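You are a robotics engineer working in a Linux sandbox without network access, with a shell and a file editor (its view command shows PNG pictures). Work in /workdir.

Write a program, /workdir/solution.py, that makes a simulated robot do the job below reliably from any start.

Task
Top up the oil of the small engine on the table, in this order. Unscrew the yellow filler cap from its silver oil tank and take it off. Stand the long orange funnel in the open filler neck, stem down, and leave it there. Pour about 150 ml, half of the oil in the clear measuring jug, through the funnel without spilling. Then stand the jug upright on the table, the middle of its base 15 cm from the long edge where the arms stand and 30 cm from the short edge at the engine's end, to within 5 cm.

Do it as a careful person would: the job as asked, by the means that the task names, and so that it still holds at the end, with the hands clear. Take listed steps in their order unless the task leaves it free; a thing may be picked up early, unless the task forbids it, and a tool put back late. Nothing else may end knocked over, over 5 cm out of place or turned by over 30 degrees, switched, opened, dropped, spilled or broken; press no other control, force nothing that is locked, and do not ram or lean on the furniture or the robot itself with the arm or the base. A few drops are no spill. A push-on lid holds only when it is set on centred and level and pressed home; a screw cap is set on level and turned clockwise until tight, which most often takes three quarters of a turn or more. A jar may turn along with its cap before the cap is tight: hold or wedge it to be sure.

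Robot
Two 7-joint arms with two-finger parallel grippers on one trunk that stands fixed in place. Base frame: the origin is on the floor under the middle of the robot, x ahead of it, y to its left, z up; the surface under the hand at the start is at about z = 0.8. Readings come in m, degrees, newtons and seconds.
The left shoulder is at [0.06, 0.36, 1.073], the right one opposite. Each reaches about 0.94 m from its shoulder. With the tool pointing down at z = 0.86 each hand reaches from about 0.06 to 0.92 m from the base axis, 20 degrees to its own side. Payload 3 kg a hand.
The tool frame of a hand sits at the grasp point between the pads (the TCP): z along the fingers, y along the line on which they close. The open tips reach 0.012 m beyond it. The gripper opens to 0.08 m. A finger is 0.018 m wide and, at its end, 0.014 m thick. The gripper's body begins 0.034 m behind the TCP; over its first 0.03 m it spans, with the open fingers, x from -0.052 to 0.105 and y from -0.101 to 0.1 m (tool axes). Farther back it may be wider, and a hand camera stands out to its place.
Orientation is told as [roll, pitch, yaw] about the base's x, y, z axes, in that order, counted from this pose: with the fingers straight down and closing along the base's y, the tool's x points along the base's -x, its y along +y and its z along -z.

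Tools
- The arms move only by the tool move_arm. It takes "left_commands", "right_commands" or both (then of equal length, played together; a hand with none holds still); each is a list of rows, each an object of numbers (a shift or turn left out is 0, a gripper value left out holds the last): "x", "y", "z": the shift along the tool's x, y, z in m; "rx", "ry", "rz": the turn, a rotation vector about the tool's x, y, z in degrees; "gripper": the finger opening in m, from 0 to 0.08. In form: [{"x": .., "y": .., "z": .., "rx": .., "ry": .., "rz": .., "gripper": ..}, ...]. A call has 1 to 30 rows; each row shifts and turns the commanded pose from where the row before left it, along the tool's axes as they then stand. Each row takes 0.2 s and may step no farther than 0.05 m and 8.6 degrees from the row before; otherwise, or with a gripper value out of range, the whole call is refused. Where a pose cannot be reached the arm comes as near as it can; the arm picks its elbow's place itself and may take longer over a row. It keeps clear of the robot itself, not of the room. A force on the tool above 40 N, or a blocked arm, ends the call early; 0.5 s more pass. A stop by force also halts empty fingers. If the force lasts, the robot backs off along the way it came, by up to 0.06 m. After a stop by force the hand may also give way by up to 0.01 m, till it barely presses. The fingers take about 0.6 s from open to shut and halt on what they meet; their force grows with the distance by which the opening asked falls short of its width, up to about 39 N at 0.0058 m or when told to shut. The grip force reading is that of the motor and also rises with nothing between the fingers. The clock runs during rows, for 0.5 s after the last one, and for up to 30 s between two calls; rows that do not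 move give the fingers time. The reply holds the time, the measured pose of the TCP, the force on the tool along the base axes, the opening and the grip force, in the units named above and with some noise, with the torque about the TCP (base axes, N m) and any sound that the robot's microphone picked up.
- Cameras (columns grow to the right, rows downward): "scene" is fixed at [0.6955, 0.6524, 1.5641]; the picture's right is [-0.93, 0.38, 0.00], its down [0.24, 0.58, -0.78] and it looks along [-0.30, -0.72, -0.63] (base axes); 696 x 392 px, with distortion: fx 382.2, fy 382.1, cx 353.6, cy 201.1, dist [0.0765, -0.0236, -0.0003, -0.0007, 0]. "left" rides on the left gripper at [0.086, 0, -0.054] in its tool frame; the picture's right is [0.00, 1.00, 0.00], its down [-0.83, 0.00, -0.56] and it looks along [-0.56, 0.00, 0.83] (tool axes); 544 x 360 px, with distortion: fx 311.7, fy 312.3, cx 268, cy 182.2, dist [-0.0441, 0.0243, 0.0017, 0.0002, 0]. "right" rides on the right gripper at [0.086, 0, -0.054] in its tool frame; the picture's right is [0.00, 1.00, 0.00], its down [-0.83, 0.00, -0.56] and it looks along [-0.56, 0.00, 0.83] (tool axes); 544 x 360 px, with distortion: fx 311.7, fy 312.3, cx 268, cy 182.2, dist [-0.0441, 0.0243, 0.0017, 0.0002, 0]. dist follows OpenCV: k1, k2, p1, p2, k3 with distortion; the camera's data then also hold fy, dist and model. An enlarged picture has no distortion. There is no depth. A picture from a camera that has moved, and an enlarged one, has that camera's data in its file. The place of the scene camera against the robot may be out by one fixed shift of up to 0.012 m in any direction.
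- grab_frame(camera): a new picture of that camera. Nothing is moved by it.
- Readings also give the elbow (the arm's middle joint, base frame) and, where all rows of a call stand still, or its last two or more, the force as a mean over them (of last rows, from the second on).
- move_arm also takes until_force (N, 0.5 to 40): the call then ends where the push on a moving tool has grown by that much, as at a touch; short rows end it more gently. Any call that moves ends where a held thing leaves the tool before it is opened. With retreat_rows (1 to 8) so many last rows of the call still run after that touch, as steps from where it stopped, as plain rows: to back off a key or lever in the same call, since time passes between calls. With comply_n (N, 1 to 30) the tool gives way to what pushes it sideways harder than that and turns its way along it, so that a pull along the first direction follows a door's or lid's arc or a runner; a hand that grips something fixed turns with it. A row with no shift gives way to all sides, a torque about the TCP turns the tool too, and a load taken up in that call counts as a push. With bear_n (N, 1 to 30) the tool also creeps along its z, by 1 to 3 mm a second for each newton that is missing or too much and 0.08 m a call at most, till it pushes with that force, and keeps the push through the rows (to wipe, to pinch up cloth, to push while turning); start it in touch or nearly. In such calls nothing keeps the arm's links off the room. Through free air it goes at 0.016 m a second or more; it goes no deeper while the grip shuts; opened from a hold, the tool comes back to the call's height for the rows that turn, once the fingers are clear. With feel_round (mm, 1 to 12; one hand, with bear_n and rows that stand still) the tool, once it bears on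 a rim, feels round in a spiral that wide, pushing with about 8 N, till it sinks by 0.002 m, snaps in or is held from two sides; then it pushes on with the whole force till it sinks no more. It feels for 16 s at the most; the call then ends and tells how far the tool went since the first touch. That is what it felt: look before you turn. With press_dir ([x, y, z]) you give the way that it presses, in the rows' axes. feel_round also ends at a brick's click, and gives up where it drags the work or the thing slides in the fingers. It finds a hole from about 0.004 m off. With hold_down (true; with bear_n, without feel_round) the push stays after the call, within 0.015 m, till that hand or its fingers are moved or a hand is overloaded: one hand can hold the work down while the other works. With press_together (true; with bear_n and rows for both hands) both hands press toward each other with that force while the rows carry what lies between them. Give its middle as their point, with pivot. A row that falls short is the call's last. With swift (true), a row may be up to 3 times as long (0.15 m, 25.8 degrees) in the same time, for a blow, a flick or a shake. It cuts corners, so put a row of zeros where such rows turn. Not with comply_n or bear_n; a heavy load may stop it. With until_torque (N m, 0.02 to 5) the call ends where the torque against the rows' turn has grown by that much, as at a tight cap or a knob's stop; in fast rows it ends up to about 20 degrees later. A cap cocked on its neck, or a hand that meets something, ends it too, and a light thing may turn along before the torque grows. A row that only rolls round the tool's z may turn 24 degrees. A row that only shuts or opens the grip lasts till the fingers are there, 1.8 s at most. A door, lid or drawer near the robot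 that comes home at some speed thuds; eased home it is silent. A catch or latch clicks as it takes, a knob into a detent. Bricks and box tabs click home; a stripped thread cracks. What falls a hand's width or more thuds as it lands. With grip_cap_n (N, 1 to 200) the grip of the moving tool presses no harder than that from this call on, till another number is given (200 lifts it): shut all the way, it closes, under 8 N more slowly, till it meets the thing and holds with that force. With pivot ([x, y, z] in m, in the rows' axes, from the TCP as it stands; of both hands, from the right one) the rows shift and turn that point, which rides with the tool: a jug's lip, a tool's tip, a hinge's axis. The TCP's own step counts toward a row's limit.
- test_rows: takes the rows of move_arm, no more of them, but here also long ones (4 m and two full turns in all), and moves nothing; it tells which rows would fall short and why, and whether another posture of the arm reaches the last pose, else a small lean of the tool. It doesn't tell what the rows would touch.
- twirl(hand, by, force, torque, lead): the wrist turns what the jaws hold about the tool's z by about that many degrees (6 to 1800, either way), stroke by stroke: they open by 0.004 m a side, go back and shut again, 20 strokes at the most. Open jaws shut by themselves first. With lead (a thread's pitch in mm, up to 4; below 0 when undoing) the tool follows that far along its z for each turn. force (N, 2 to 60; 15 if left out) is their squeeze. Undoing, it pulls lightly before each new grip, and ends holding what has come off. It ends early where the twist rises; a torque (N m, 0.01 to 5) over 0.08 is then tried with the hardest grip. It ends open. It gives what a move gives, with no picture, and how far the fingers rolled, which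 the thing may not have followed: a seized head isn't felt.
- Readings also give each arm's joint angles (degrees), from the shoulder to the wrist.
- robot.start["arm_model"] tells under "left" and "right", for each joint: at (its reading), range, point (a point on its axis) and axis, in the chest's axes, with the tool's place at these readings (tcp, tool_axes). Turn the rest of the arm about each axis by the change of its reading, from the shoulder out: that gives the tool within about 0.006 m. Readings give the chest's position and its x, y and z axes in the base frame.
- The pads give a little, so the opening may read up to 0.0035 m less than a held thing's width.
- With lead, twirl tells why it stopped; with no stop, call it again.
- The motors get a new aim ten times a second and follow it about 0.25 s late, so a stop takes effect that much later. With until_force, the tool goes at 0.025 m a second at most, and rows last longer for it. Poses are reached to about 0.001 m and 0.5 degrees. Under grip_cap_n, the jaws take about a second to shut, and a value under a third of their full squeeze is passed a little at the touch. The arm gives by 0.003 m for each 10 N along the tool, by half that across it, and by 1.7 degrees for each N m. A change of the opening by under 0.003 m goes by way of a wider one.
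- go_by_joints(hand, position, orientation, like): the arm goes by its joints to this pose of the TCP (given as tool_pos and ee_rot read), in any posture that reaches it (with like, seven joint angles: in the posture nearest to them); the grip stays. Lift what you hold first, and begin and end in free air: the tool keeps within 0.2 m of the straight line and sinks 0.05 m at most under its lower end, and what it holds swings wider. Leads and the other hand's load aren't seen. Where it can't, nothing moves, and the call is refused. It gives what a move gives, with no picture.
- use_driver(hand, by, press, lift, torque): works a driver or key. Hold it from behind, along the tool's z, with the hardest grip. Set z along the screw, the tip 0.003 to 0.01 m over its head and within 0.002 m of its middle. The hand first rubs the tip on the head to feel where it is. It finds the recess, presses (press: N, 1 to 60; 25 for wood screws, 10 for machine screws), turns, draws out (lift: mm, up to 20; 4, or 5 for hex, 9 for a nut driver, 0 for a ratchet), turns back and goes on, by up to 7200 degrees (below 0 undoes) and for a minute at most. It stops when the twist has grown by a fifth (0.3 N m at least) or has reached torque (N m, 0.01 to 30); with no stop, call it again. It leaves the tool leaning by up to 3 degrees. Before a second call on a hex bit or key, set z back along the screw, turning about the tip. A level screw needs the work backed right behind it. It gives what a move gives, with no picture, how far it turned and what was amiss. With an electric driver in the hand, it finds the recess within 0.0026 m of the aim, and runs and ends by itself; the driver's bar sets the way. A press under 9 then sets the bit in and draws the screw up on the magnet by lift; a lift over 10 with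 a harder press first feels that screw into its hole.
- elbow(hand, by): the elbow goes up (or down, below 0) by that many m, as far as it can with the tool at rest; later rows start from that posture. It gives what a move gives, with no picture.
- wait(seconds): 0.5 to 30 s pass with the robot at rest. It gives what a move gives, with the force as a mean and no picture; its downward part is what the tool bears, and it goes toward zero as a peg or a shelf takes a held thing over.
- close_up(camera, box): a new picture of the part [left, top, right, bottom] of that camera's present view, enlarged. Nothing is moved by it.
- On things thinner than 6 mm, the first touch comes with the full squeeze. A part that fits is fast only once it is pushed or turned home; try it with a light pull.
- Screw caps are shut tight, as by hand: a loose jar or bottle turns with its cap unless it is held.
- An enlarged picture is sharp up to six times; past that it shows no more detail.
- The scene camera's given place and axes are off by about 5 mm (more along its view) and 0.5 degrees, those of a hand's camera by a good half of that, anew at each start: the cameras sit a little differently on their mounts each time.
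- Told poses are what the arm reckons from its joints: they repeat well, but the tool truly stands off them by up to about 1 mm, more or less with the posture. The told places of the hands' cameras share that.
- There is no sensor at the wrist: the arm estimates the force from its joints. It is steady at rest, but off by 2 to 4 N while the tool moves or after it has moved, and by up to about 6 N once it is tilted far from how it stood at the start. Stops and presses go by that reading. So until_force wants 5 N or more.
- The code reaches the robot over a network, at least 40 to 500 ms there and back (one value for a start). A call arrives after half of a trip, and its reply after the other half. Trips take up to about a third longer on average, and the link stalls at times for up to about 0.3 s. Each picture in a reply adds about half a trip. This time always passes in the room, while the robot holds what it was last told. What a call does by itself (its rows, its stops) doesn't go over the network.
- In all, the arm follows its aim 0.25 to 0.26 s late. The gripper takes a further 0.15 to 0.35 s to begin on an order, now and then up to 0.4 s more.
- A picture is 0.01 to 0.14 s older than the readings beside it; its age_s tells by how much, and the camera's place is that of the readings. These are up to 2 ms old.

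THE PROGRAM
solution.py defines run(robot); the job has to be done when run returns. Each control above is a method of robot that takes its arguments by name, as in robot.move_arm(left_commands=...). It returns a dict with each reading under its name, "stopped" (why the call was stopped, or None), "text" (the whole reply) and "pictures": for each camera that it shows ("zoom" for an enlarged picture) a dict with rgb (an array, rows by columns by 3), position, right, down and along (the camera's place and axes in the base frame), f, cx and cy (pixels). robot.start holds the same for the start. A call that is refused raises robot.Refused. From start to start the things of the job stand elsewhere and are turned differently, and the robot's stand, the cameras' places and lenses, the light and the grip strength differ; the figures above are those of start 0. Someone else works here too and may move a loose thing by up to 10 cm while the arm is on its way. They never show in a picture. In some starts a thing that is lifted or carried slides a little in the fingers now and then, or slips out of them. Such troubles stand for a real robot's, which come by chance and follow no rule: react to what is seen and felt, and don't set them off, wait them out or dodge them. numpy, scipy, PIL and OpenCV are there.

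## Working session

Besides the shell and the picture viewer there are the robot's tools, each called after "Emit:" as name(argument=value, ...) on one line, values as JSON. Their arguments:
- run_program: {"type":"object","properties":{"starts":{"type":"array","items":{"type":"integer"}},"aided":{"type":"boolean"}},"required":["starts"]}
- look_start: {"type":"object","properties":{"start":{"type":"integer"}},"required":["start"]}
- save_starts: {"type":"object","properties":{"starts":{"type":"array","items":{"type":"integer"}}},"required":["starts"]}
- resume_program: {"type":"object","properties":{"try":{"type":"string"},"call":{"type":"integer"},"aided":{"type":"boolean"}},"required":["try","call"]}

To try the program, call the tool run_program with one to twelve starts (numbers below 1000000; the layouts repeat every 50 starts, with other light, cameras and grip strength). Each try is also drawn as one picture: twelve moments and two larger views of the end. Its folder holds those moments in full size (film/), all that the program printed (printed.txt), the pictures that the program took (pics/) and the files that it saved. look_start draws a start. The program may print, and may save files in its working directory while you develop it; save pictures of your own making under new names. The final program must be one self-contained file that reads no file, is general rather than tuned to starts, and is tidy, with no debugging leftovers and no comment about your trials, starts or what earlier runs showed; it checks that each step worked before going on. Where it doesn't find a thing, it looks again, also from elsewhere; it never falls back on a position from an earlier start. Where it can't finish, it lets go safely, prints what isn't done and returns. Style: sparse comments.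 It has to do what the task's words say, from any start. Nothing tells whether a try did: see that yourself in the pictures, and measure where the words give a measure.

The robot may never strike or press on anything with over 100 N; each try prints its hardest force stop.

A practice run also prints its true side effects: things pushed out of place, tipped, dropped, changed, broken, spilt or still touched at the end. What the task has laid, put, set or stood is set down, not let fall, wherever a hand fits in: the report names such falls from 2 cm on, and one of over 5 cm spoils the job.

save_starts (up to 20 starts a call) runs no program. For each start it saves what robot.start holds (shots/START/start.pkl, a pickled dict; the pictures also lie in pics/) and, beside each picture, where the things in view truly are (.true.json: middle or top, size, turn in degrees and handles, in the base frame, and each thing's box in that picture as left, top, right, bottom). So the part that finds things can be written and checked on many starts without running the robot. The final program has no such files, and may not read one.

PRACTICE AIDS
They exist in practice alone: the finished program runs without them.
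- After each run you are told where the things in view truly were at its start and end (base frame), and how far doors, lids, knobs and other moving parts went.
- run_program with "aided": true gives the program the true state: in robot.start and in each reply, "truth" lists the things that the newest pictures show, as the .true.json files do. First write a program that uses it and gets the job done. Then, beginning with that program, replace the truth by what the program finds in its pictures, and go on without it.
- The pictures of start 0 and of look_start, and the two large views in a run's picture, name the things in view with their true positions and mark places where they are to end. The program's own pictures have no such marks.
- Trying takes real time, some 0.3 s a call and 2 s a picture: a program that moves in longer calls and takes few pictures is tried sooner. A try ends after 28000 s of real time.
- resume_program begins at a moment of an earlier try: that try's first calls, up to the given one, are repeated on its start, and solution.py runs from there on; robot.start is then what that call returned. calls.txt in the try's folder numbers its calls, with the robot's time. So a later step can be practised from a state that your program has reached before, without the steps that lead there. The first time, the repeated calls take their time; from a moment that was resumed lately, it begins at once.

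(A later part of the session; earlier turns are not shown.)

```bash
cd /workdir && cat src/c_view.py src/d_things.py
```

```text
# ---------------------------------------------------------------- pictures

class View:
    def __init__(self, picture):
        self.rgb = np.asarray(picture['rgb'])
        self.eye = np.array(picture['position'], float)
        self.pose = pose(self.eye, np.column_stack([picture['right'], picture['down'], picture['along']]))
        self.f = np.array([picture['f'], picture.get('fy') or picture['f']])
        self.centre = np.array([picture['cx'], picture['cy']])
        self.dist = np.zeros(5) if picture.get('dist') is None else np.array(picture['dist'], float)

    def project(self, points):
        local = (np.asarray(points) - self.eye) @ self.pose[:3, :3]
        depth = np.maximum(local[..., 2], 1e-4)
        x, y = np.clip(local[..., 0] / depth, -1.6, 1.6), np.clip(local[..., 1] / depth, -1.6, 1.6)
        k1, k2, p1, p2, k3 = self.dist
        r = x * x + y * y
        gain = 1 + r * (k1 + r * (k2 + r * k3))
        bent = [x * gain + 2 * p1 * x * y + p2 * (r + 2 * x * x), y * gain + p1 * (r + 2 * y * y) + 2 * p2 * x * y]
        return np.stack(bent, -1) * self.f + self.centre

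    def rays(self, pixels):
        flat = (np.asarray(pixels, float).reshape(-1, 1, 2) - self.centre) / self.f
        flat = cv2.undistortPoints(flat, np.eye(3), self.dist)[:, 0]
        return unit(np.c_[flat, np.ones(len(flat))] @ self.pose[:3, :3].T)

    def on_level(self, pixels, z):
        rays = self.rays(pixels)
        return self.eye + rays * ((z - self.eye[2]) / np.minimum(rays[:, 2], -1e-3))[:, None]

    def shows(self, points, margin=2):
        pixels = self.project(points)
        return ((pixels >= margin) & (pixels <= np.array(self.rgb.shape[1::-1]) - 1 - margin)).all(-1)

    def sample(self, image, points):
        pixels = self.project(points)
        return map_coordinates(image, [pixels[..., 1], pixels[..., 0]], float, order=1, mode='nearest')

    def rectify(self, image, grid):
        pixels = self.project(grid).astype(np.float32)
        return cv2.remap(image, pixels[..., 0], pixels[..., 1], cv2.INTER_LINEAR)

    def coloured(self, hue, saturation, value):
        h, s, v = cv2.split(cv2.cvtColor(cv2.GaussianBlur(self.rgb.astype(np.float32) / 255, (0, 0), 0.7),
                                         cv2.COLOR_RGB2HSV))
        return ((h > hue[0]) & (h < hue[1]) & (s > saturation) & (v > value)).astype(np.uint8)

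    def cloth(self):
        return self.coloured((205, 255), 0.3, 0.03)


def level_grid(view, z, cell):
    """Points of the level z under the view, rows along x and columns along y."""
    h, w = view.rgb.shape[:2]
    corners = view.on_level([(0, 0), (w, 0), (0, h), (w, h)], z)
    low, high = np.maximum(corners.min(0), [0.05, -0.95, z]), np.minimum(corners.max(0), [1.15, 0.95, z])
    xs, ys = (np.arange(low[i], max(high[i], low[i] + 0.2), cell) for i in (0, 1))
    return np.stack(np.meshgrid(xs, ys, [z], indexing='ij'), -1)[:, :, 0]


def disc(radius):
    n = math.ceil(radius)
    return (np.hypot(*np.mgrid[-n:n + 1, -n:n + 1]) <= radius).astype(np.float32)


def peaks(score, count, spacing):
    score = score.copy()
    for _ in range(count):
        i, j = np.unravel_index(score.argmax(), score.shape)
        yield i, j, score[i, j]
        score[max(0, i - spacing):i + spacing, max(0, j - spacing):j + spacing] = score.min()


def filled(mask):
    contours, _ = cv2.findContours(cv2.morphologyEx(mask, cv2.MORPH_CLOSE, np.ones((3, 3))),
                                   cv2.RETR_EXTERNAL, cv2.CHAIN_APPROX_SIMPLE)
    return cv2.drawContours(np.zeros_like(mask), contours, -1, 1, cv2.FILLED)


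def settle(misses, limits, scales):
    """Robust Gauss-Newton from zero. misses(x) gives residuals and their weights; x is held to its limits."""
    x = np.zeros(len(limits))
    for scale in scales:
        miss, weight = misses(x)
        slopes = np.array([(misses(x + 0.05 * d)[0] - miss) / 0.05 for d in np.eye(len(x))]).T
        weight = weight / (scale ** 2 + miss ** 2)
        x = x - np.linalg.solve(slopes.T @ (slopes * weight[:, None]) + np.diag(1 / limits ** 2),
                                slopes.T @ (weight * miss) + x / limits ** 2)
    return x


def straight_edge(points):
    """Most of the points lie on the line second = a + b * first; gives a, b and their number."""
    random = np.random.default_rng(0)
    best = np.zeros(len(points), bool)
    for _ in range(150 if len(points) > 30 else 0):
        p, q = points[random.choice(len(points), 2, replace=False)]
        if abs(q[0] - p[0]) > 0.05 and abs(q[1] - p[1]) < 0.6 * abs(q[0] - p[0]):
            near = np.abs(p[1] + (points[:, 0] - p[0]) * (q[1] - p[1]) / (q[0] - p[0]) - points[:, 1]) < 0.003
            best = near if near.sum() > best.sum() else best
    if best.sum() < 30:
        return 0.0, 0.0, 0
    b, a = np.polyfit(*points[best].T, 1)
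    return a, b, best.sum()


def find_corner(view):
    """The table's corner between the arms' long edge and the right end: x across the table, y along it."""
    grid = level_grid(view, TABLE, 0.002)
    mask = cv2.morphologyEx(view.rectify(view.cloth(), grid), cv2.MORPH_OPEN, np.ones((3, 3)))
    count, labels, stats, _ = cv2.connectedComponentsWithStats(mask)
    if count < 2:
        return None
    table = labels == 1 + stats[1:, cv2.CC_STAT_AREA].argmax()
    near = grid[table.argmax(0), np.arange(table.shape[1])][table.any(0)]
    end = grid[np.arange(len(table)), table.argmax(1)][table.any(1)]
    x0, slope, long_run = straight_edge(near[view.shows(near, 8)][:, [1, 0]])
    y0, end_slope, short_run = straight_edge(end[view.shows(end, 8)][:, :2])
    if long_run < 100 or short_run < 50 or abs(slope + end_slope) > 0.07:
        return None
    y = (y0 + end_slope * x0) / (1 - end_slope * slope)
    return pose([x0 + slope * y, y, TABLE], turn(UP, -math.degrees(math.atan(slope))))


class Turned:
    """A plain-coloured thing that is round about the z of its pose; found by its outline."""

    def __init__(self, profile, colour, rings):
        stations, radii = np.array(profile).T
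        self.colour, self.length = colour, stations[-1]
        self.s = np.linspace(0, self.length, rings + 2)
        self.r = np.interp(self.s, stations, radii)
        self.slope = np.gradient(self.r, self.s)

    def mask(self, view):
        """Its colour, with the edge put half way up the step in red less blue."""
        rough, small, large = filled(view.coloured(*self.colour)), np.ones((3, 3)), np.ones((7, 7))
        warmth = cv2.GaussianBlur(view.rgb[..., 0].astype(np.float32) - view.rgb[..., 2], (0, 0), 0.7)
        inside = 2 * warmth > cv2.dilate(warmth, large) + cv2.erode(warmth, large)
        return filled(cv2.erode(rough, small, iterations=3) | cv2.dilate(rough, small) & inside)

    def outline(self, T, eye):
        """Points of the outline as seen from eye, and which of them count."""
        axis = T[:3, 2]
        centres = T[:3, 3] + self.s[:, None] * axis
        along = (centres - eye) @ axis
        away = centres[0] - eye - along[0] * axis
        u, v = unit(away), np.cross(axis, unit(away))
        grazing = np.arccos(np.clip((self.slope * along - self.r) / np.linalg.norm(away), -1, 1))
        points = [centres + self.r[:, None] * (np.cos(grazing)[:, None] * u + side * np.sin(grazing)[:, None] * v)
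                  for side in (1, -1)]
        counts = [np.sin(grazing) > 0.05] * 2
        for i, outward in ((0, -1), (-1, 1)):
            angles = np.linspace(-1, 1, 4 + int(self.r[i] / 0.003))[1:-1]
            angles = angles * grazing[i] if outward * along[i] < 0 else math.pi + angles * (math.pi - grazing[i])
            points.append(centres[i] + self.r[i] * (np.cos(angles)[:, None] * u + np.sin(angles)[:, None] * v))
            counts.append(np.ones(len(angles), bool))
        return np.vstack(points), np.concatenate(counts)

    def fit(self, views, T, slack, lean, anchor=0.0, above=0.0):
        """Fits the pose, held near T: the point at anchor within slack (m) along each axis of the base,
        the turns about its x and y within lean (degrees). Gives also the share of the outline that matches;
        only what is higher than above counts."""
        fields = []
        for view in views:
            mask = self.mask(view)
            fields.append(cv2.GaussianBlur(cv2.distanceTransform(1 - mask, cv2.DIST_L2, 5) - 0.5 * (1 - mask)
                                           - cv2.distanceTransform(mask, cv2.DIST_L2, 5) + 0.5 * mask, (0, 0), 0.8))

        def placed(x):
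            R = T[:3, :3] @ Rotation.from_rotvec([x[3], x[4], 0], degrees=True).as_matrix()
            return pose(T[:3, 3] + x[:3] / 1000 + anchor * (T[:3, 2] - R[:, 2]), R)

        def measure(x):
            P, out = placed(x), []
            for view, field in zip(views, fields):
                points, counts = self.outline(P, view.eye)
                pixel = 1000 * np.linalg.norm(points - view.eye, axis=1) / view.f[0]
                counts &= view.shows(points) & (points[:, 2] > above)
                out.append((view.sample(field, points) * pixel + x[5], counts, pixel))
            return out

        def misses(x):
            miss, seen, _ = map(np.concatenate, zip(*measure(x)))
            return miss, 0.3 * seen

        x = settle(misses, np.r_[1000 * np.array(slack), lean, 0.7], (8, 8, 5, 5, 3, 3, 2, 2, 1, 1, 1, 1))
        return placed(x), min((seen & (np.abs(miss) < 1.2 + pixel)).sum() / max(seen.sum(), 0.5 * len(seen))
                              for miss, seen, pixel in measure(x))


CAP_HIGH = 0.018
CAP_SEAT = TABLE + 0.212
CAP = Turned([(0, 0.0192), (CAP_HIGH, 0.0192)], ((25, 68), 0.55, 0.2), 3)
FUNNEL = Turned([(0, 0.0055), (0.143, 0.0155), (0.215, 0.0335), (0.229, 0.039)], ((9, 43), 0.55, 0.17), 28)


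def find_caps(view, z):
    """Middles of the undersides of all that looks like the cap standing at the level z, best first."""
    cell = 0.002
    grid = level_grid(view, z + CAP_HIGH / 2, cell)
    mask = view.rectify(CAP.mask(view).astype(np.float32), grid)
    inner, outer = disc(0.016 / cell), disc(0.034 / cell)
    outer -= np.pad(disc(0.026 / cell), (len(outer) - len(disc(0.026 / cell))) // 2)
    score = cv2.filter2D(mask, -1, inner / inner.sum()) - cv2.filter2D(mask, -1, outer / outer.sum())
    found = [CAP.fit([view], pose(at_height(grid[i, j], z)), (0.05, 0.05, 1e-4), (0.05, 0.05))
             for i, j, value in peaks(score, 3, 15) if value > 0.55]
    return [T[:3, 3] for T, share in sorted(found, key=lambda f: -f[1]) if share > 0.7]


def yellow_spots(view):
    """Middles of the yellow patches of the cap's size that have cloth round them."""
    grid, cloth = level_grid(view, TABLE + 0.014, 0.002), view.cloth()
    _, labels, stats, _ = cv2.connectedComponentsWithStats(view.rectify(CAP.mask(view), grid))
    spots = [at_height(grid[labels == i].mean(0), TABLE) for i in np.flatnonzero(np.abs(stats[:, cv2.CC_STAT_AREA] - 370) < 250)]
    return [p for p in spots if view.sample(cloth, p + 0.04 * az(np.arange(0, 360, 10))).mean() > 0.55]


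def fit_loose_cap(view, spot):
    """The cap at that spot, flat (either way up) or on its edge; wants a near or enlarged picture."""
    guesses = [(pose(spot), 0.05)] + [(pose(spot + 0.0192 * UP - CAP_HIGH / 2 * az(heading), axes(az(heading), UP)), 25)
                                      for heading in (-60, -15, 30, 75)]
    T, share = max((CAP.fit([view], guess, (0.02, 0.02, 1e-4), (swivel, 0.05), CAP_HIGH / 2) for guess, swivel in guesses),
                   key=lambda fit: fit[1])
    return T if share > 0.8 else None


def lettering(view, middle):
    """How much of the flat cap's upper face is thin dark strokes; only its top has them."""
    xs = np.arange(-0.018, 0.018, 0.0002)
    grid = at_height(middle, TABLE + CAP_HIGH) + xs[:, None, None] * X + xs[None, :, None] * Y
    red = view.rectify(view.rgb[..., 0], grid)
    strokes = red < 0.55 * cv2.morphologyEx(red, cv2.MORPH_CLOSE, disc(10).astype(np.uint8))
    return strokes[np.hypot(*np.meshgrid(xs, xs)) < 0.011].mean()


def lying_funnel(tip, heading):
    """Its pose on the table: z from the tip to the mouth, x upward."""
    return pose(at_height(tip, TABLE + 0.0055), axes(az(heading) + 0.149 * UP, UP))


def orange_patches(view):
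    """The larger orange patches, as points of the level where a lying funnel would be."""
    grid = level_grid(view, TABLE + 0.022, 0.002)
    count, labels, stats, _ = cv2.connectedComponentsWithStats(view.rectify(FUNNEL.mask(view), grid))
    areas = stats[1:, cv2.CC_STAT_AREA]
    return [grid[labels == 1 + i] for i in np.argsort(-areas)[:3] if areas[i] > 450]


def find_lying_funnel(view):
    best, best_share = None, 0.7
    for patch in orange_patches(view):
        middle = patch.mean(0)
        direction = np.linalg.svd(patch - middle, full_matrices=False)[2][0]
        for d in (direction, -direction):
            s = (patch - middle) @ d
            for start in {round(s.min(), 2), round(s.max() - FUNNEL.length - 0.01, 2)}:
                T, share = FUNNEL.fit([view], lying_funnel(middle + start * d, azimuth(d)), (0.05, 0.05, 5e-4), (20, 0.3))
                if share > best_share:
                    best, best_share = T, share
        if best is not None:
            break
    return best


# The jug's pose: the middle of its base, z up its axis, x toward its handle.
JUG_HIGH = 0.144
RIM_ANGLES = np.arange(0, 360, 4.0)
RIM = az(RIM_ANGLES) * (0.0587 + 0.0114 * np.exp(-0.5 * ((RIM_ANGLES - 180) / 12.6) ** 2))[:, None] + JUG_HIGH * UP
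RIM_OUT = unit(np.cross(np.roll(RIM, -1, 0) - np.roll(RIM, 1, 0), UP))
RIM_OFFSETS = np.linspace(-0.004, 0.004, 21)
LIP = np.array([-0.071, 0, JUG_HIGH])


def standing_jug(p, heading):
    return pose(at_height(p, TABLE), turn(UP, heading))


def brightness(view):
    return np.log(cv2.GaussianBlur(view.rgb[..., :2].min(2).astype(np.float32), (0, 0), 0.6) + 15)


def rim_contrast(view, light, T):
    """For each point of the rim: how far a bright line stands out at each of the RIM_OFFSETS from it."""
    offsets = np.linspace(-0.008, 0.008, 41)
    across = view.sample(light, apply(T, RIM[:, None] + RIM_OUT[:, None] * offsets[:, None]))
    contrast = across[:, 10:-10] - np.maximum(across[:, :-20], across[:, 20:])
    return np.clip(contrast, 0, None) * view.shows(apply(T, RIM))[:, None]


def find_jug(view):
    """The standing jug, by the bright line of its rim."""
    cell, light = 0.0015, brightness(view)
    grid = level_grid(view, TABLE + JUG_HIGH, cell)
    flat = cv2.GaussianBlur(view.rectify(light, grid), (0, 0), 0.7)
    ridges = np.minimum(cv2.morphologyEx(flat, cv2.MORPH_TOPHAT, disc(3).astype(np.uint8)), 0.3) * view.shows(grid)
    ring = disc(0.0605 / cell)
    ring -= np.pad(disc(0.057 / cell), (len(ring) - len(disc(0.057 / cell))) // 2)
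    score = cv2.filter2D(ridges.astype(np.float32), -1, ring / ring.sum(), borderType=cv2.BORDER_CONSTANT)
    moves = np.c_[RIM_OUT[:, :2], np.cross(RIM, RIM_OUT)[:, 2], (RIM * RIM_OUT).sum(1)]
    spout = np.abs(RIM_ANGLES - 180) < 18

    def fitted(T, part):
        for _ in range(4):
            strength = rim_contrast(view, light, T)
            miss = RIM_OFFSETS[strength.argmax(1)]
            weight = np.minimum(strength.max(1), 0.2) * part / (1 + (miss / 0.003) ** 2)
            dx, dy, spin, scale = np.linalg.lstsq(moves * weight[:, None], miss * weight, rcond=1e-3)[0]
            T = T @ pose([dx, dy, 0], turn(UP, np.clip(math.degrees(spin), -6, 6)))
            T = moved(T, np.clip(scale, -0.02, 0.02) * (view.eye - apply(T, JUG_HIGH * UP)))
        return T

    def spout_evidence(T):
        bulging, plain = (np.minimum(rim_contrast(view, light, P)[:, 4:-4].max(1), 0.4)
                          for P in (T, T @ pose(R=turn(UP, 180))))
        return (bulging - 0.6 * np.roll(plain, len(RIM) // 2))[spout].mean()

    best, best_share = None, 0.7
    for i, j, _ in peaks(score, 3, 20):
        middle = fitted(standing_jug(grid[i, j], 0), np.abs(RIM_ANGLES - 180) > 35)[:3, 3]
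        T = fitted(max((pose(middle, turn(UP, a)) for a in range(0, 360, 6)), key=spout_evidence), 1)
        share = (rim_contrast(view, light, T)[:, 4:-4].max(1) > 0.08).mean()
        if share > best_share and abs(T[2, 3] - TABLE) < 0.022 and spout_evidence(T) > 0.11:
            best, best_share = pose(at_height(T[:3, 3], TABLE), T[:3, :3]), share
    return best


def read_gauge(view, tube):
    """Height of the oil in the sight glass that stands near tube."""
    across = unit(np.cross(UP, tube - view.eye))
    us, zs = np.arange(-0.016, 0.016, 0.0002), TABLE + np.arange(0.072, 0.124, 0.0001)
    grid = at_height(tube, 0) + us[None, :, None] * across + zs[:, None, None] * UP
    red, green, blue = cv2.split(cv2.GaussianBlur(view.rectify(view.rgb.astype(np.float32), grid), (0, 0), 1.5))
    amber = (np.minimum(green, red) - blue) / (red + green + blue + 10)
    foot = np.convolve(amber[:70].mean(0), np.r_[-np.ones(8), np.zeros(9), 0.8 * np.ones(20), np.zeros(9), -np.ones(8)], 'valid')
    middle = foot.argmax() + 27
    column = amber[:, middle - 5:middle + 5].mean(1)
    full, empty = np.median(column[:70]), np.percentile(column, 10)
    if not view.shows(grid[[0, -1], middle]).all() or full - empty < 0.08:
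        return None
    low = np.convolve(column < (full + empty) / 2, np.ones(15), 'valid') == 15
    return zs[low.argmax()] if low.any() else None




class Floor:
    """Where a view shows the bare cloth; what the thing itself hides counts as bare."""
    CELL = 0.004
    HAND = np.array([[x, y, -0.034] for x in (-0.03, 0, 0.03) for y in np.linspace(-0.1, 0.1, 11)]
                    + [[0.086, y, -0.04] for y in (-0.02, 0, 0.02)])

    def __init__(self, view, thing=None):
        bare = cv2.morphologyEx(view.cloth(), cv2.MORPH_CLOSE, np.ones((3, 3)))
        if thing and thing.pose is not None:
            for centre, radius in zip(apply(thing.pose, thing.balls[:, :3]), thing.balls[:, 3]):
                pixels = radius * view.f[0] / max((centre - view.eye) @ view.pose[:3, 2], 0.1)
                cv2.circle(bare, tuple(map(int, view.project(centre))), int(pixels) + 3, 1, cv2.FILLED)
        grid = level_grid(view, TABLE, self.CELL)
        bare = np.pad(view.rectify(bare, grid) & view.shows(grid), 1)
        self.origin = grid[0, 0, :2] - self.CELL
        self.margins = cv2.distanceTransform(bare, cv2.DIST_L2, 5) * self.CELL

    def margin(self, points):
        return map_coordinates(self.margins, ((points[:, :2] - self.origin) / self.CELL).T, order=1)

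    def crowding(self, T):
        """How much of the hand at T would be low over something."""
        points = apply(T, self.HAND)
        return (np.maximum(0, TABLE + 0.08 - points[:, 2]) * (self.margin(points) < 0.005)).sum()


# ---------------------------------------------------------------- the loose things

class Thing:
    """pose is where it was last seen; grasps, balls and box are in its own frame."""
    pose = floor = None

    def __init__(self, room):
        self.room = room

    def is_at(self, T):
        self.pose = T
        if T is None:
            self.room.drop(self.name)
        else:
            self.room.put(self.name, T, *self.box)

    def handier(self, shoulder):
        """Round which point, how far from it and with which headings to seek a handier place."""
        p = self.pose[:3, 3]
        return p + 0.1 * unit(at_height(shoulder - p, 0)), 0.12, azimuth(self.pose[:3, 2]) + np.array([0, -25, 25])

    def lifts(self):
        """Ways up from where it rests, the best first."""
        return [[moved(self.pose, 0.1 * UP)]]

    def gripped(self, arm):
        """Tells whether the hand has shut on it as planned."""
        return True

    def follow(self):
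        """Takes note of a slide in the fingers; tells whether it is still held well."""
        return True


class Cap(Thing):
    name, opening, widths, stand_off = 'cap', 0.058, (0.033, 0.043), 0.1
    balls = np.array([[0, 0, 0.009, 0.022]])
    box = [0, 0, 0], [0, 0, 0], 0.022
    flat_grasps = [pose([0, 0, 0.016], turn(UP, yaw) @ TOOL_DOWN) for yaw in (0, 30, -30, 60, -60, 90, -90)]
    edge_grasps = [backed(pose([0, 0, 0.009], axes(-X, side * UP) @ turn(Y, -18)), 0.001) for side in (1, -1)]
    inverted = False

    @property
    def on_edge(self):
        return self.pose[2, 2] < 0.5

    @property
    def grasps(self):
        return self.edge_grasps if self.on_edge else self.flat_grasps

    @staticmethod
    def resting(p, heading):
        return pose(at_height(p, TABLE), turn(UP, heading))

    def find(self, view):
        """Only near where it is thought to be."""
        near = [p for p in yellow_spots(view) if self.pose is not None and apart(p, self.pose[:3, 3]) < 0.05]
        return fit_loose_cap(view, near[0]) if near else None


class Funnel(Thing):
    name, opening, widths, stand_off = 'funnel', 0.048, (0.025, 0.035), 0.16
    balls = np.array([[0, 0, s, r + 0.005] for s, r in zip(FUNNEL.s[1::2], FUNNEL.r[1::2])])
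    box = [0, 0, 0.03], [0, 0, 0.21], 0.04
    grasps = [backed(pose([0, 0, 0.13], turn(UP, roll) @ axes(-X, -UP)), 0.003) for roll in (20, 0, -20)]
    resting = staticmethod(lying_funnel)
    find = staticmethod(find_lying_funnel)


GRIP_ANGLE = 34


def wall_grasp(round_by=0.0, up_mm=0.0, twist=0.0):
    """One finger inside and one outside the jug's wall, beside the handle; or as it is after a slide."""
    pinch = pose([0.0557, 0, 0.114], turn(Y, 3.4) @ axes(-UP, Y))
    return pose(R=turn(UP, GRIP_ANGLE + round_by)) @ backed(pinch, up_mm / 1000) @ pose(R=turn(Y, twist))


class Scale:
    """The jug's printed scale as the holding hand's camera sees it; tells how the jug slides in the fingers."""

    def __init__(self, arm):
        self.arm, self.slide = arm, np.zeros(3)
        angles, heights = (a.ravel() for a in np.meshgrid(np.arange(60, 130, 1.2), np.arange(0.03, 0.136, 0.0015)))
        self.points = az(angles) * (0.0502 + 0.0594 * heights)[:, None] + heights[:, None] * UP
        self.first = self.ink(arm.view())
        ink = self.sample(self.first, [self.slide])[0]
        self.middle = (angles * ink).sum() / (ink.sum() + 1e-6)

    @staticmethod
    def ink(view):
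        return np.clip(cv2.morphologyEx(brightness(view), cv2.MORPH_BLACKHAT, disc(7).astype(np.uint8)) - 0.2, 0, 0.4)

    def sample(self, image, slides):
        lens = self.arm.lens
        to_lens = lens.pose @ inv(self.arm.mount)
        points = np.array([apply(to_lens @ inv(wall_grasp(*slide)), self.points) for slide in slides])
        return lens.sample(image, points)

    def follow(self):
        now = self.ink(self.arm.view())
        slides = np.array(list(itertools.product(range(-9, 10, 3), range(-3, 43, 3), range(-15, 16, 3))))
        nearby = np.array(list(itertools.product(range(-2, 3), repeat=3)))
        for blur, finer in ((6, 1.2), (3, 0.4), (1.5, 0)):
            wanted = self.sample(cv2.GaussianBlur(self.first, (0, 0), blur), [np.zeros(3)])[0]
            seen = self.sample(cv2.GaussianBlur(now, (0, 0), blur), slides)
            match = unit(seen - seen.mean(1, keepdims=True) + 1e-9) @ unit(wanted - wanted.mean() + 1e-9)
            slide = slides[match.argmax()]
            slides = slide + finer * nearby
        if match.max() > 0.45 and np.abs(slide - self.slide).max() > 0.7:
            self.slide, self.arm.held = slide, inv(wall_grasp(*slide))
        return match.max() > 0.45 and np.abs(slide).max() < 12


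class Jug(Thing):
    name, opening, widths, stand_off = 'jug', 0.035, (0.0012, 0.007), 0.13
    balls = np.array([[0, 0, 0.03, 0.058], [0, 0, 0.075, 0.062], [0, 0, 0.125, 0.072],
                      [0.085, 0, 0.06, 0.025], [0.085, 0, 0.11, 0.025]])
    box = [0, 0, 0], [0.03, 0, 0.085], 0.08
    grasps = [wall_grasp()]
    resting = staticmethod(standing_jug)
    find = staticmethod(find_jug)

    def handier(self, shoulder):
        middle, heading = self.pose[:3, 3], azimuth(self.pose[:3, 0])
        return middle, 0.12, sorted(range(-45, 181, 45), key=lambda h: abs(wrap(h - heading)))

    def lifts(self):
        """Leaning onto the outer finger, its own weight wedges it between the pads."""
        edge = self.pose @ pose(0.05 * az(GRIP_ANGLE))
        leaning = [edge @ pose(R=turn(az(GRIP_ANGLE + 90), lean)) @ inv(edge) @ self.pose for lean in (22, 12, 0)]
        return [[moved(T, 0.015 * UP), moved(T, 0.1 * UP)] for T in leaning]

    def gripped(self, arm):
        self.scale = Scale(arm)
        return abs(self.scale.middle - 90) < 11

    def follow(self):
        return self.scale.follow()


def tilted_jug(lip, heading, tilt):
    R = turn(UP, heading) @ turn(Y, -tilt)
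    return pose(lip - R @ LIP, R)


def outflow(tilts, onset, poured):
    """Oil (ml) that has left the jug after rows at these tilts, if it starts to run at the tilt onset."""
    for tilt in np.repeat(tilts, 4):
        over = np.clip(tilt - onset, 0, 25)
        poured += 0.05 * 5.19 * (max(0.0, 21.83 * over - 0.426 * over ** 2 - poured) / 30) ** 1.76
    return poured
```

```bash
cd /workdir && sed -n 1,300p src/e_job.py
```

```text
# ---------------------------------------------------------------- the job

NECK_TOP = TABLE + 0.227
FUNNEL_SEAT = TABLE + 0.152
SIGHT_GLASS = np.array([-0.063, 0.0355, -0.12])
ML_PER_M = 10400
WANTED = 150
ONSET = 59.85
EASY, HARD = 4.0, 5.0


class Job:
    def __init__(self, robot):
        state = dict(robot.start)
        self.room = Room()
        self.left, self.right = (Arm(robot, state, self.room, name) for name in ('left', 'right'))
        self.left.other, self.right.other = self.right, self.left
        self.cap, self.funnel, self.jug = Cap(self.room), Funnel(self.room), Jug(self.room)
        self.neck = self.goal = self.goal_floor = None
        self.posts = []
        self.poured, self.level_before = 0.0, None

    # Looking about.

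    def overviews(self):
        for x, y in ((0, 0), (-0.07, -0.17), (0.04, 0.17)):
            for ahead, target in ((0.38, 0.38), (0.52, 0.75)):
                for arm in (self.right, self.left):
                    eye = np.array([ahead + x, 0.25 * arm.side + y, TABLE + 0.62])
                    sight = [eye], np.array([target + x, eye[1], TABLE]), [X + UP]
                    if arm.look_from(*sight) or arm.other.park() and arm.look_from(*sight):
                        yield arm.view()

    def search(self, find, name):
        for view in self.overviews():
            found = find(view)
            if found is not None:
                return found
        raise Failed(f'the {name} is not to be seen')

    def camera_over(self, target, height):
        """Brings a hand's camera over the target; gives the arm, or None."""
        for arm in (self.right, self.left):
            out = unit(at_height(target - arm.shoulder, 0))
            eyes = [target + height * UP - back * out for back in (0.04, 0.14, 0.24)]
            if arm.other.park() and arm.look_from(eyes, target, [out + UP]):
                return arm
        return None

    def look_down(self, target, height=0.5):
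        arm = self.camera_over(target, height)
        if not arm:
            raise Failed('no camera gets over the place')
        return arm

    def look_at(self, thing):
        """Finds the thing on the table anew, and the floor round it."""
        for height in (0.5, 0.42, 0.56):
            if thing.pose is None:
                thing.is_at(self.search(thing.find, thing.name))
            view = self.look_down(at_height(apply(thing.pose, thing.balls[:, :3]).mean(0), TABLE), height).view()
            thing.is_at(thing.find(view))
            if thing.pose is not None:
                thing.floor = Floor(view, thing)
                return
        raise Failed(f'the {thing.name} is not to be seen')

    def survey(self):
        self.room.put('engine', pose(), [0.55, -2, 0], [2, 2, TABLE + 0.4])
        corner, caps = None, []
        for count, view in enumerate(self.overviews(), 1):
            corner = find_corner(view) if corner is None else corner
            for thing in (self.jug, self.funnel):
                if thing.pose is None:
                    thing.is_at(thing.find(view))
            caps += find_caps(view, CAP_SEAT)
            while count >= 4 and caps and self.neck is None:
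                self.neck = self.seated_cap(caps.pop(0))
            if corner is not None and self.neck is not None:
                break
        else:
            raise Failed('the filler cap is not to be seen' if self.neck is None else "the table's corner is not to be seen")
        self.goal = apply(corner, [0.15, 0.3, 0])
        base = pose(at_height(self.neck, TABLE))
        self.room.put('engine', base, [0.07, -0.25, 0], [0.3, 0.12, 0.39])
        self.room.put('tank', base, [-0.1, -0.28, 0], [0.07, 0.08, 0.2])
        self.room.put('neck', base, [0, 0, 0], [0, 0, 0.21], 0.02)
        self.right.park()
        self.posts = [self.take_post(sides) for sides in ((145, 135, 155), (95, 105))]
        self.left.park()

    def seated_cap(self, guess):
        """The middle of the cap's underside if it sits on the neck near guess, by an enlarged picture."""
        T, share = CAP.fit([self.look_down(guess, 0.36).zoom(guess, 0.12)], pose(guess), (0.02, 0.02, 1e-4), (0.05, 0.05))
        return T[:3, 3] if share > 0.75 and apart(T[:3, 3], guess) < 0.025 else None

    def take_post(self, sides):
        """A pose from which the left camera watches the neck, and where the neck seems to be from there."""
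        eyes = [self.neck + reach * az(side) + 0.09 * UP for side in sides for reach in (0.36, 0.3)]
        if self.left.look_from(eyes, self.neck, [UP, -UP]):
            T, share = CAP.fit([self.left.zoom(self.neck, 0.1)], pose(self.neck), (0.008, 0.008, 0.008), (0.05, 0.05))
            if share > 0.7:
                return self.left.aim, T[:3, 3]
        raise Failed('the filler neck cannot be watched')

    def watch(self, post, target, span):
        T, seeming = post
        if gap(self.left.aim, T)[0] > 1e-4 and not self.left.go([T]):
            return None
        view = self.left.zoom(target, span)
        view.eye += self.neck - seeming
        return view

    # Picking up and setting down.

    def places(self, thing, floor, wish, reach, headings):
        """Resting poses near the wish, those nearest and with most room first."""
        steps = np.linspace(-reach, reach, 9)
        found = []
        for dx, dy, heading in itertools.product(steps, steps, headings):
            T = thing.resting(wish + [dx, dy, 0], heading)
            centres = apply(T, thing.balls[:, :3])
            margin = np.minimum(floor.margin(centres), self.room.distance(centres, ('table', 'clutter', thing.name)))
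            if math.hypot(dx, dy) <= reach:
                found.append((math.hypot(dx, dy) + 10 * max(0, 0.02 - (margin - thing.balls[:, 3]).min()), T))
        return [T for _, T in sorted(found, key=lambda f: f[0])]

    def plan(self, arm, thing, T, ways):
        """The easiest grasp of the thing resting at T, with one of the ways on from it: effort, grasp, tool's way."""
        crowding = [thing.floor.crowding(T @ grasp) for grasp in thing.grasps]
        plans = [(grasp, [backed(T @ grasp, thing.stand_off)] + [P @ grasp for P in (T, moved(T, 0.1 * UP), *way)])
                 for grasp, c in zip(thing.grasps, crowding) if c < min(crowding) + 0.03 for way in ways]
        return min(((arm.effort(way, (*ON_TABLE, thing.name)), grasp, way) for grasp, way in plans),
                   key=lambda plan: plan[0])

    def take(self, arm, thing, grasp, way):
        """Looks once more from near by, grips the thing and lifts it; tells whether it holds it."""
        arm.open(thing.opening)
        if not arm.go(way, (*ON_TABLE, thing.name)):
            return False
        if not self.still_there(arm, thing):
            return False
        T = thing.pose @ grasp
        if (arm.line(backed(T, thing.stand_off), backed(T, 0.07), step=0.02) and arm.line(T, until_force=8)
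                and arm.shut_on(thing, inv(grasp)) and thing.gripped(arm)):
            return self.lift(arm, way[3:])
        arm.open(thing.opening)
        arm.line(backed(arm.aim, thing.stand_off), step=0.02)
        return False

    @staticmethod
    def still_there(arm, thing):
        expected = thing.pose
        for farther in (0, 0.06):
            if farther:
                arm.line(backed(arm.aim, farther))
            thing.is_at(thing.find(arm.view()))
            if thing.pose is not None and (np.array(gap(expected, thing.pose)) < (0.03, 15)).all():
                return True
        return False

    def lift(self, arm, onward):
        """A thing that has slid too far in the fingers is put back."""
        thing = arm.thing
        self.room.drop(thing.name)
        lifts = [[arm.carrying(T) for T in lift] for lift in thing.lifts()]
        strains = [min(50, arm.strain_on(lift + onward, ON_TABLE)) + 1.5 * i for i, lift in enumerate(lifts)]
        arm.line(*lifts[np.argmin(strains) if min(strains) < 50 else -1], step=0.015)
        if not thing.follow():
            self.put_back(arm)
        return arm.thing is not None

    def set_down(self, arm, places, floor):
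        """Sets what the hand holds on one of the places; the earlier ones are preferred."""
        thing = arm.thing

        def way(place):
            T = arm.carrying(place)
            height = max(min(0.1, 0.04 + apart(arm.aim[:3, 3], T[:3, 3])), arm.aim[2, 3] - T[2, 3])
            return [moved(T, height * UP), moved(T, 0.04 * UP), T]

        thing.follow()
        costs = [min(50, arm.strain_on(way(T), ON_TABLE)) + 10 * floor.crowding(arm.carrying(T)) + i / 20
                 for i, T in enumerate(places)]
        for tries, i in enumerate(np.argsort(costs)[:4]):
            if tries:
                arm.shift(0.1 * UP, step=0.02)
            if arm.line(*way(places[i])[:2], step=0.025, angle=6):
                thing.follow()
                T = arm.carrying(places[i])
                arm.line(moved(T, 0.022 * UP), step=0.01, angle=3)
                arm.line(moved(T, -0.022 * UP), step=0.0015, until_force=7)
                if arm.pose()[2, 3] < T[2, 3] + 0.008:
                    break
        thing.is_at(arm.pose() @ arm.held)
        arm.open(thing.opening)
        arm.line(backed(arm.aim, thing.stand_off), step=0.02)

    def put_back(self, arm):
        thing = arm.thing
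        arm.other.park()
        if thing is not self.jug:
            self.swing_over(arm, thing.pose)
        self.set_down(arm, [thing.pose], thing.floor)

    @staticmethod
    def swing_over(arm, place):
        T = arm.carrying(place)
        return arm.go([moved(T, 0.2 * UP), T], ON_TABLE)

    def recover(self):
        """After a drop: the hand opens and rises, and the thing counts as lost."""
        for arm in (self.left, self.right):
            if arm.thing:
                print(f'The {arm.thing.name} slipped out of the hand.')
                arm.thing.is_at(None)
                arm.open(0.08)
                clear = backed(arm.aim, 0.08)
                arm.line(clear, moved(clear, max(0, TABLE + 0.3 - clear[2, 3]) * UP), step=0.02)

    def fetch(self, thing, ways):
        """Lifts the thing with the right hand. One that rests awkwardly is first moved."""
        for tries in range(8):
            self.look_at(thing)
            self.left.park()
            effort, grasp, way = self.plan(self.right, thing, thing.pose, ways)
            if effort > (EASY if tries == 0 else HARD) and self.move_aside(thing, ways):
                continue
            self.left.park()
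            if effort < math.inf and self.take(self.right, thing, grasp, way):
                return
        raise Failed(f'the {thing.name} cannot be picked up')

    def move_aside(self, thing, ways):
        """Has either hand move the thing to where the right one can use it; tells whether it tried."""
        self.right.park()
        places = self.places(thing, thing.floor, *thing.handier(self.right.shoulder))
        good = (T for T in places[:40] if self.plan(self.right, thing, T, ways[:2])[0] < EASY - 1)
        options = [(*self.plan(arm, thing, thing.pose, [[moved(T, 0.1 * UP), T]]), arm, T)
                   for T in itertools.islice(good, 8) for arm in (self.right, self.left)]
        costs = [effort + i / 10 + 10 * thing.floor.crowding(way[-1]) for i, (effort, _, way, _, _) in enumerate(options)]
        if min(costs, default=math.inf) == math.inf:
            return False
        _, grasp, way, arm, T = options[np.argmin(costs)]
        if self.take(arm, thing, grasp, way):
            self.set_down(arm, [T], thing.floor)
        return True

    # The cap.

    def take_cap_off(self):
        wish = at_height(self.neck, TABLE) + [-0.14, 0.16, 0]
        floor = Floor(self.look_down(wish).view())
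        places = [T for T in self.places(self.cap, floor, wish, 0.12, (0, 45, -45)) if apart(T[:3, 3], self.goal) > 0.17][:60]
        for _ in range(4):
            try:
                if self.unscrew():
                    self.right.shift([-0.08, 0.11, 0])
                    self.set_down(self.right, places, floor)
            except Dropped:
                self.recover()
            if self.seated_cap(self.neck) is None:
                break
        else:
            raise Failed('the cap does not come off')
        if self.cap.pose is None and not self.right_cap(places, floor):
            print('Not done: standing the fallen cap the right way up.')

    def see_cap(self, likely):
        """Seeks the loose cap, first near the likely place, and sees how it lies; tells whether it is found."""
        cap = self.cap
        for overview in itertools.chain([self.look_down(likely).view()], self.overviews()):
            for spot in sorted(yellow_spots(overview), key=lambda p: apart(p, likely)):
                arm = self.camera_over(spot, 0.42)
                if arm:
                    cap.pose, view = pose(spot), arm.zoom(spot, 0.13)
                    cap.is_at(cap.find(view))
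                if cap.pose is not None:
                    cap.inverted = not cap.on_edge and lettering(view, cap.pose[:3, 3]) < 0.05
                    cap.floor = Floor(arm.view(), cap)
                    return True
        return False

    def right_cap(self, places, floor):
        """Tells whether the fallen cap has come to stand the right way up, out of the jug's way."""
        cap = self.cap
        for _ in range(7):
            likely = (places[0] if cap.pose is None else cap.pose)[:3, 3]
            cap.is_at(None)
            if not self.see_cap(at_height(likely, TABLE)):
                break
            if not (cap.on_edge or cap.inverted) and apart(cap.pose[:3, 3], self.goal) > 0.14:
                return True
            self.left.park()
            self.right.park()
            effort, grasp, way, arm = min(((*self.plan(arm, cap, cap.pose, [[]]), arm) for arm in (self.right, self.left)),
                                          key=lambda plan: plan[0])
            if effort == math.inf:
```

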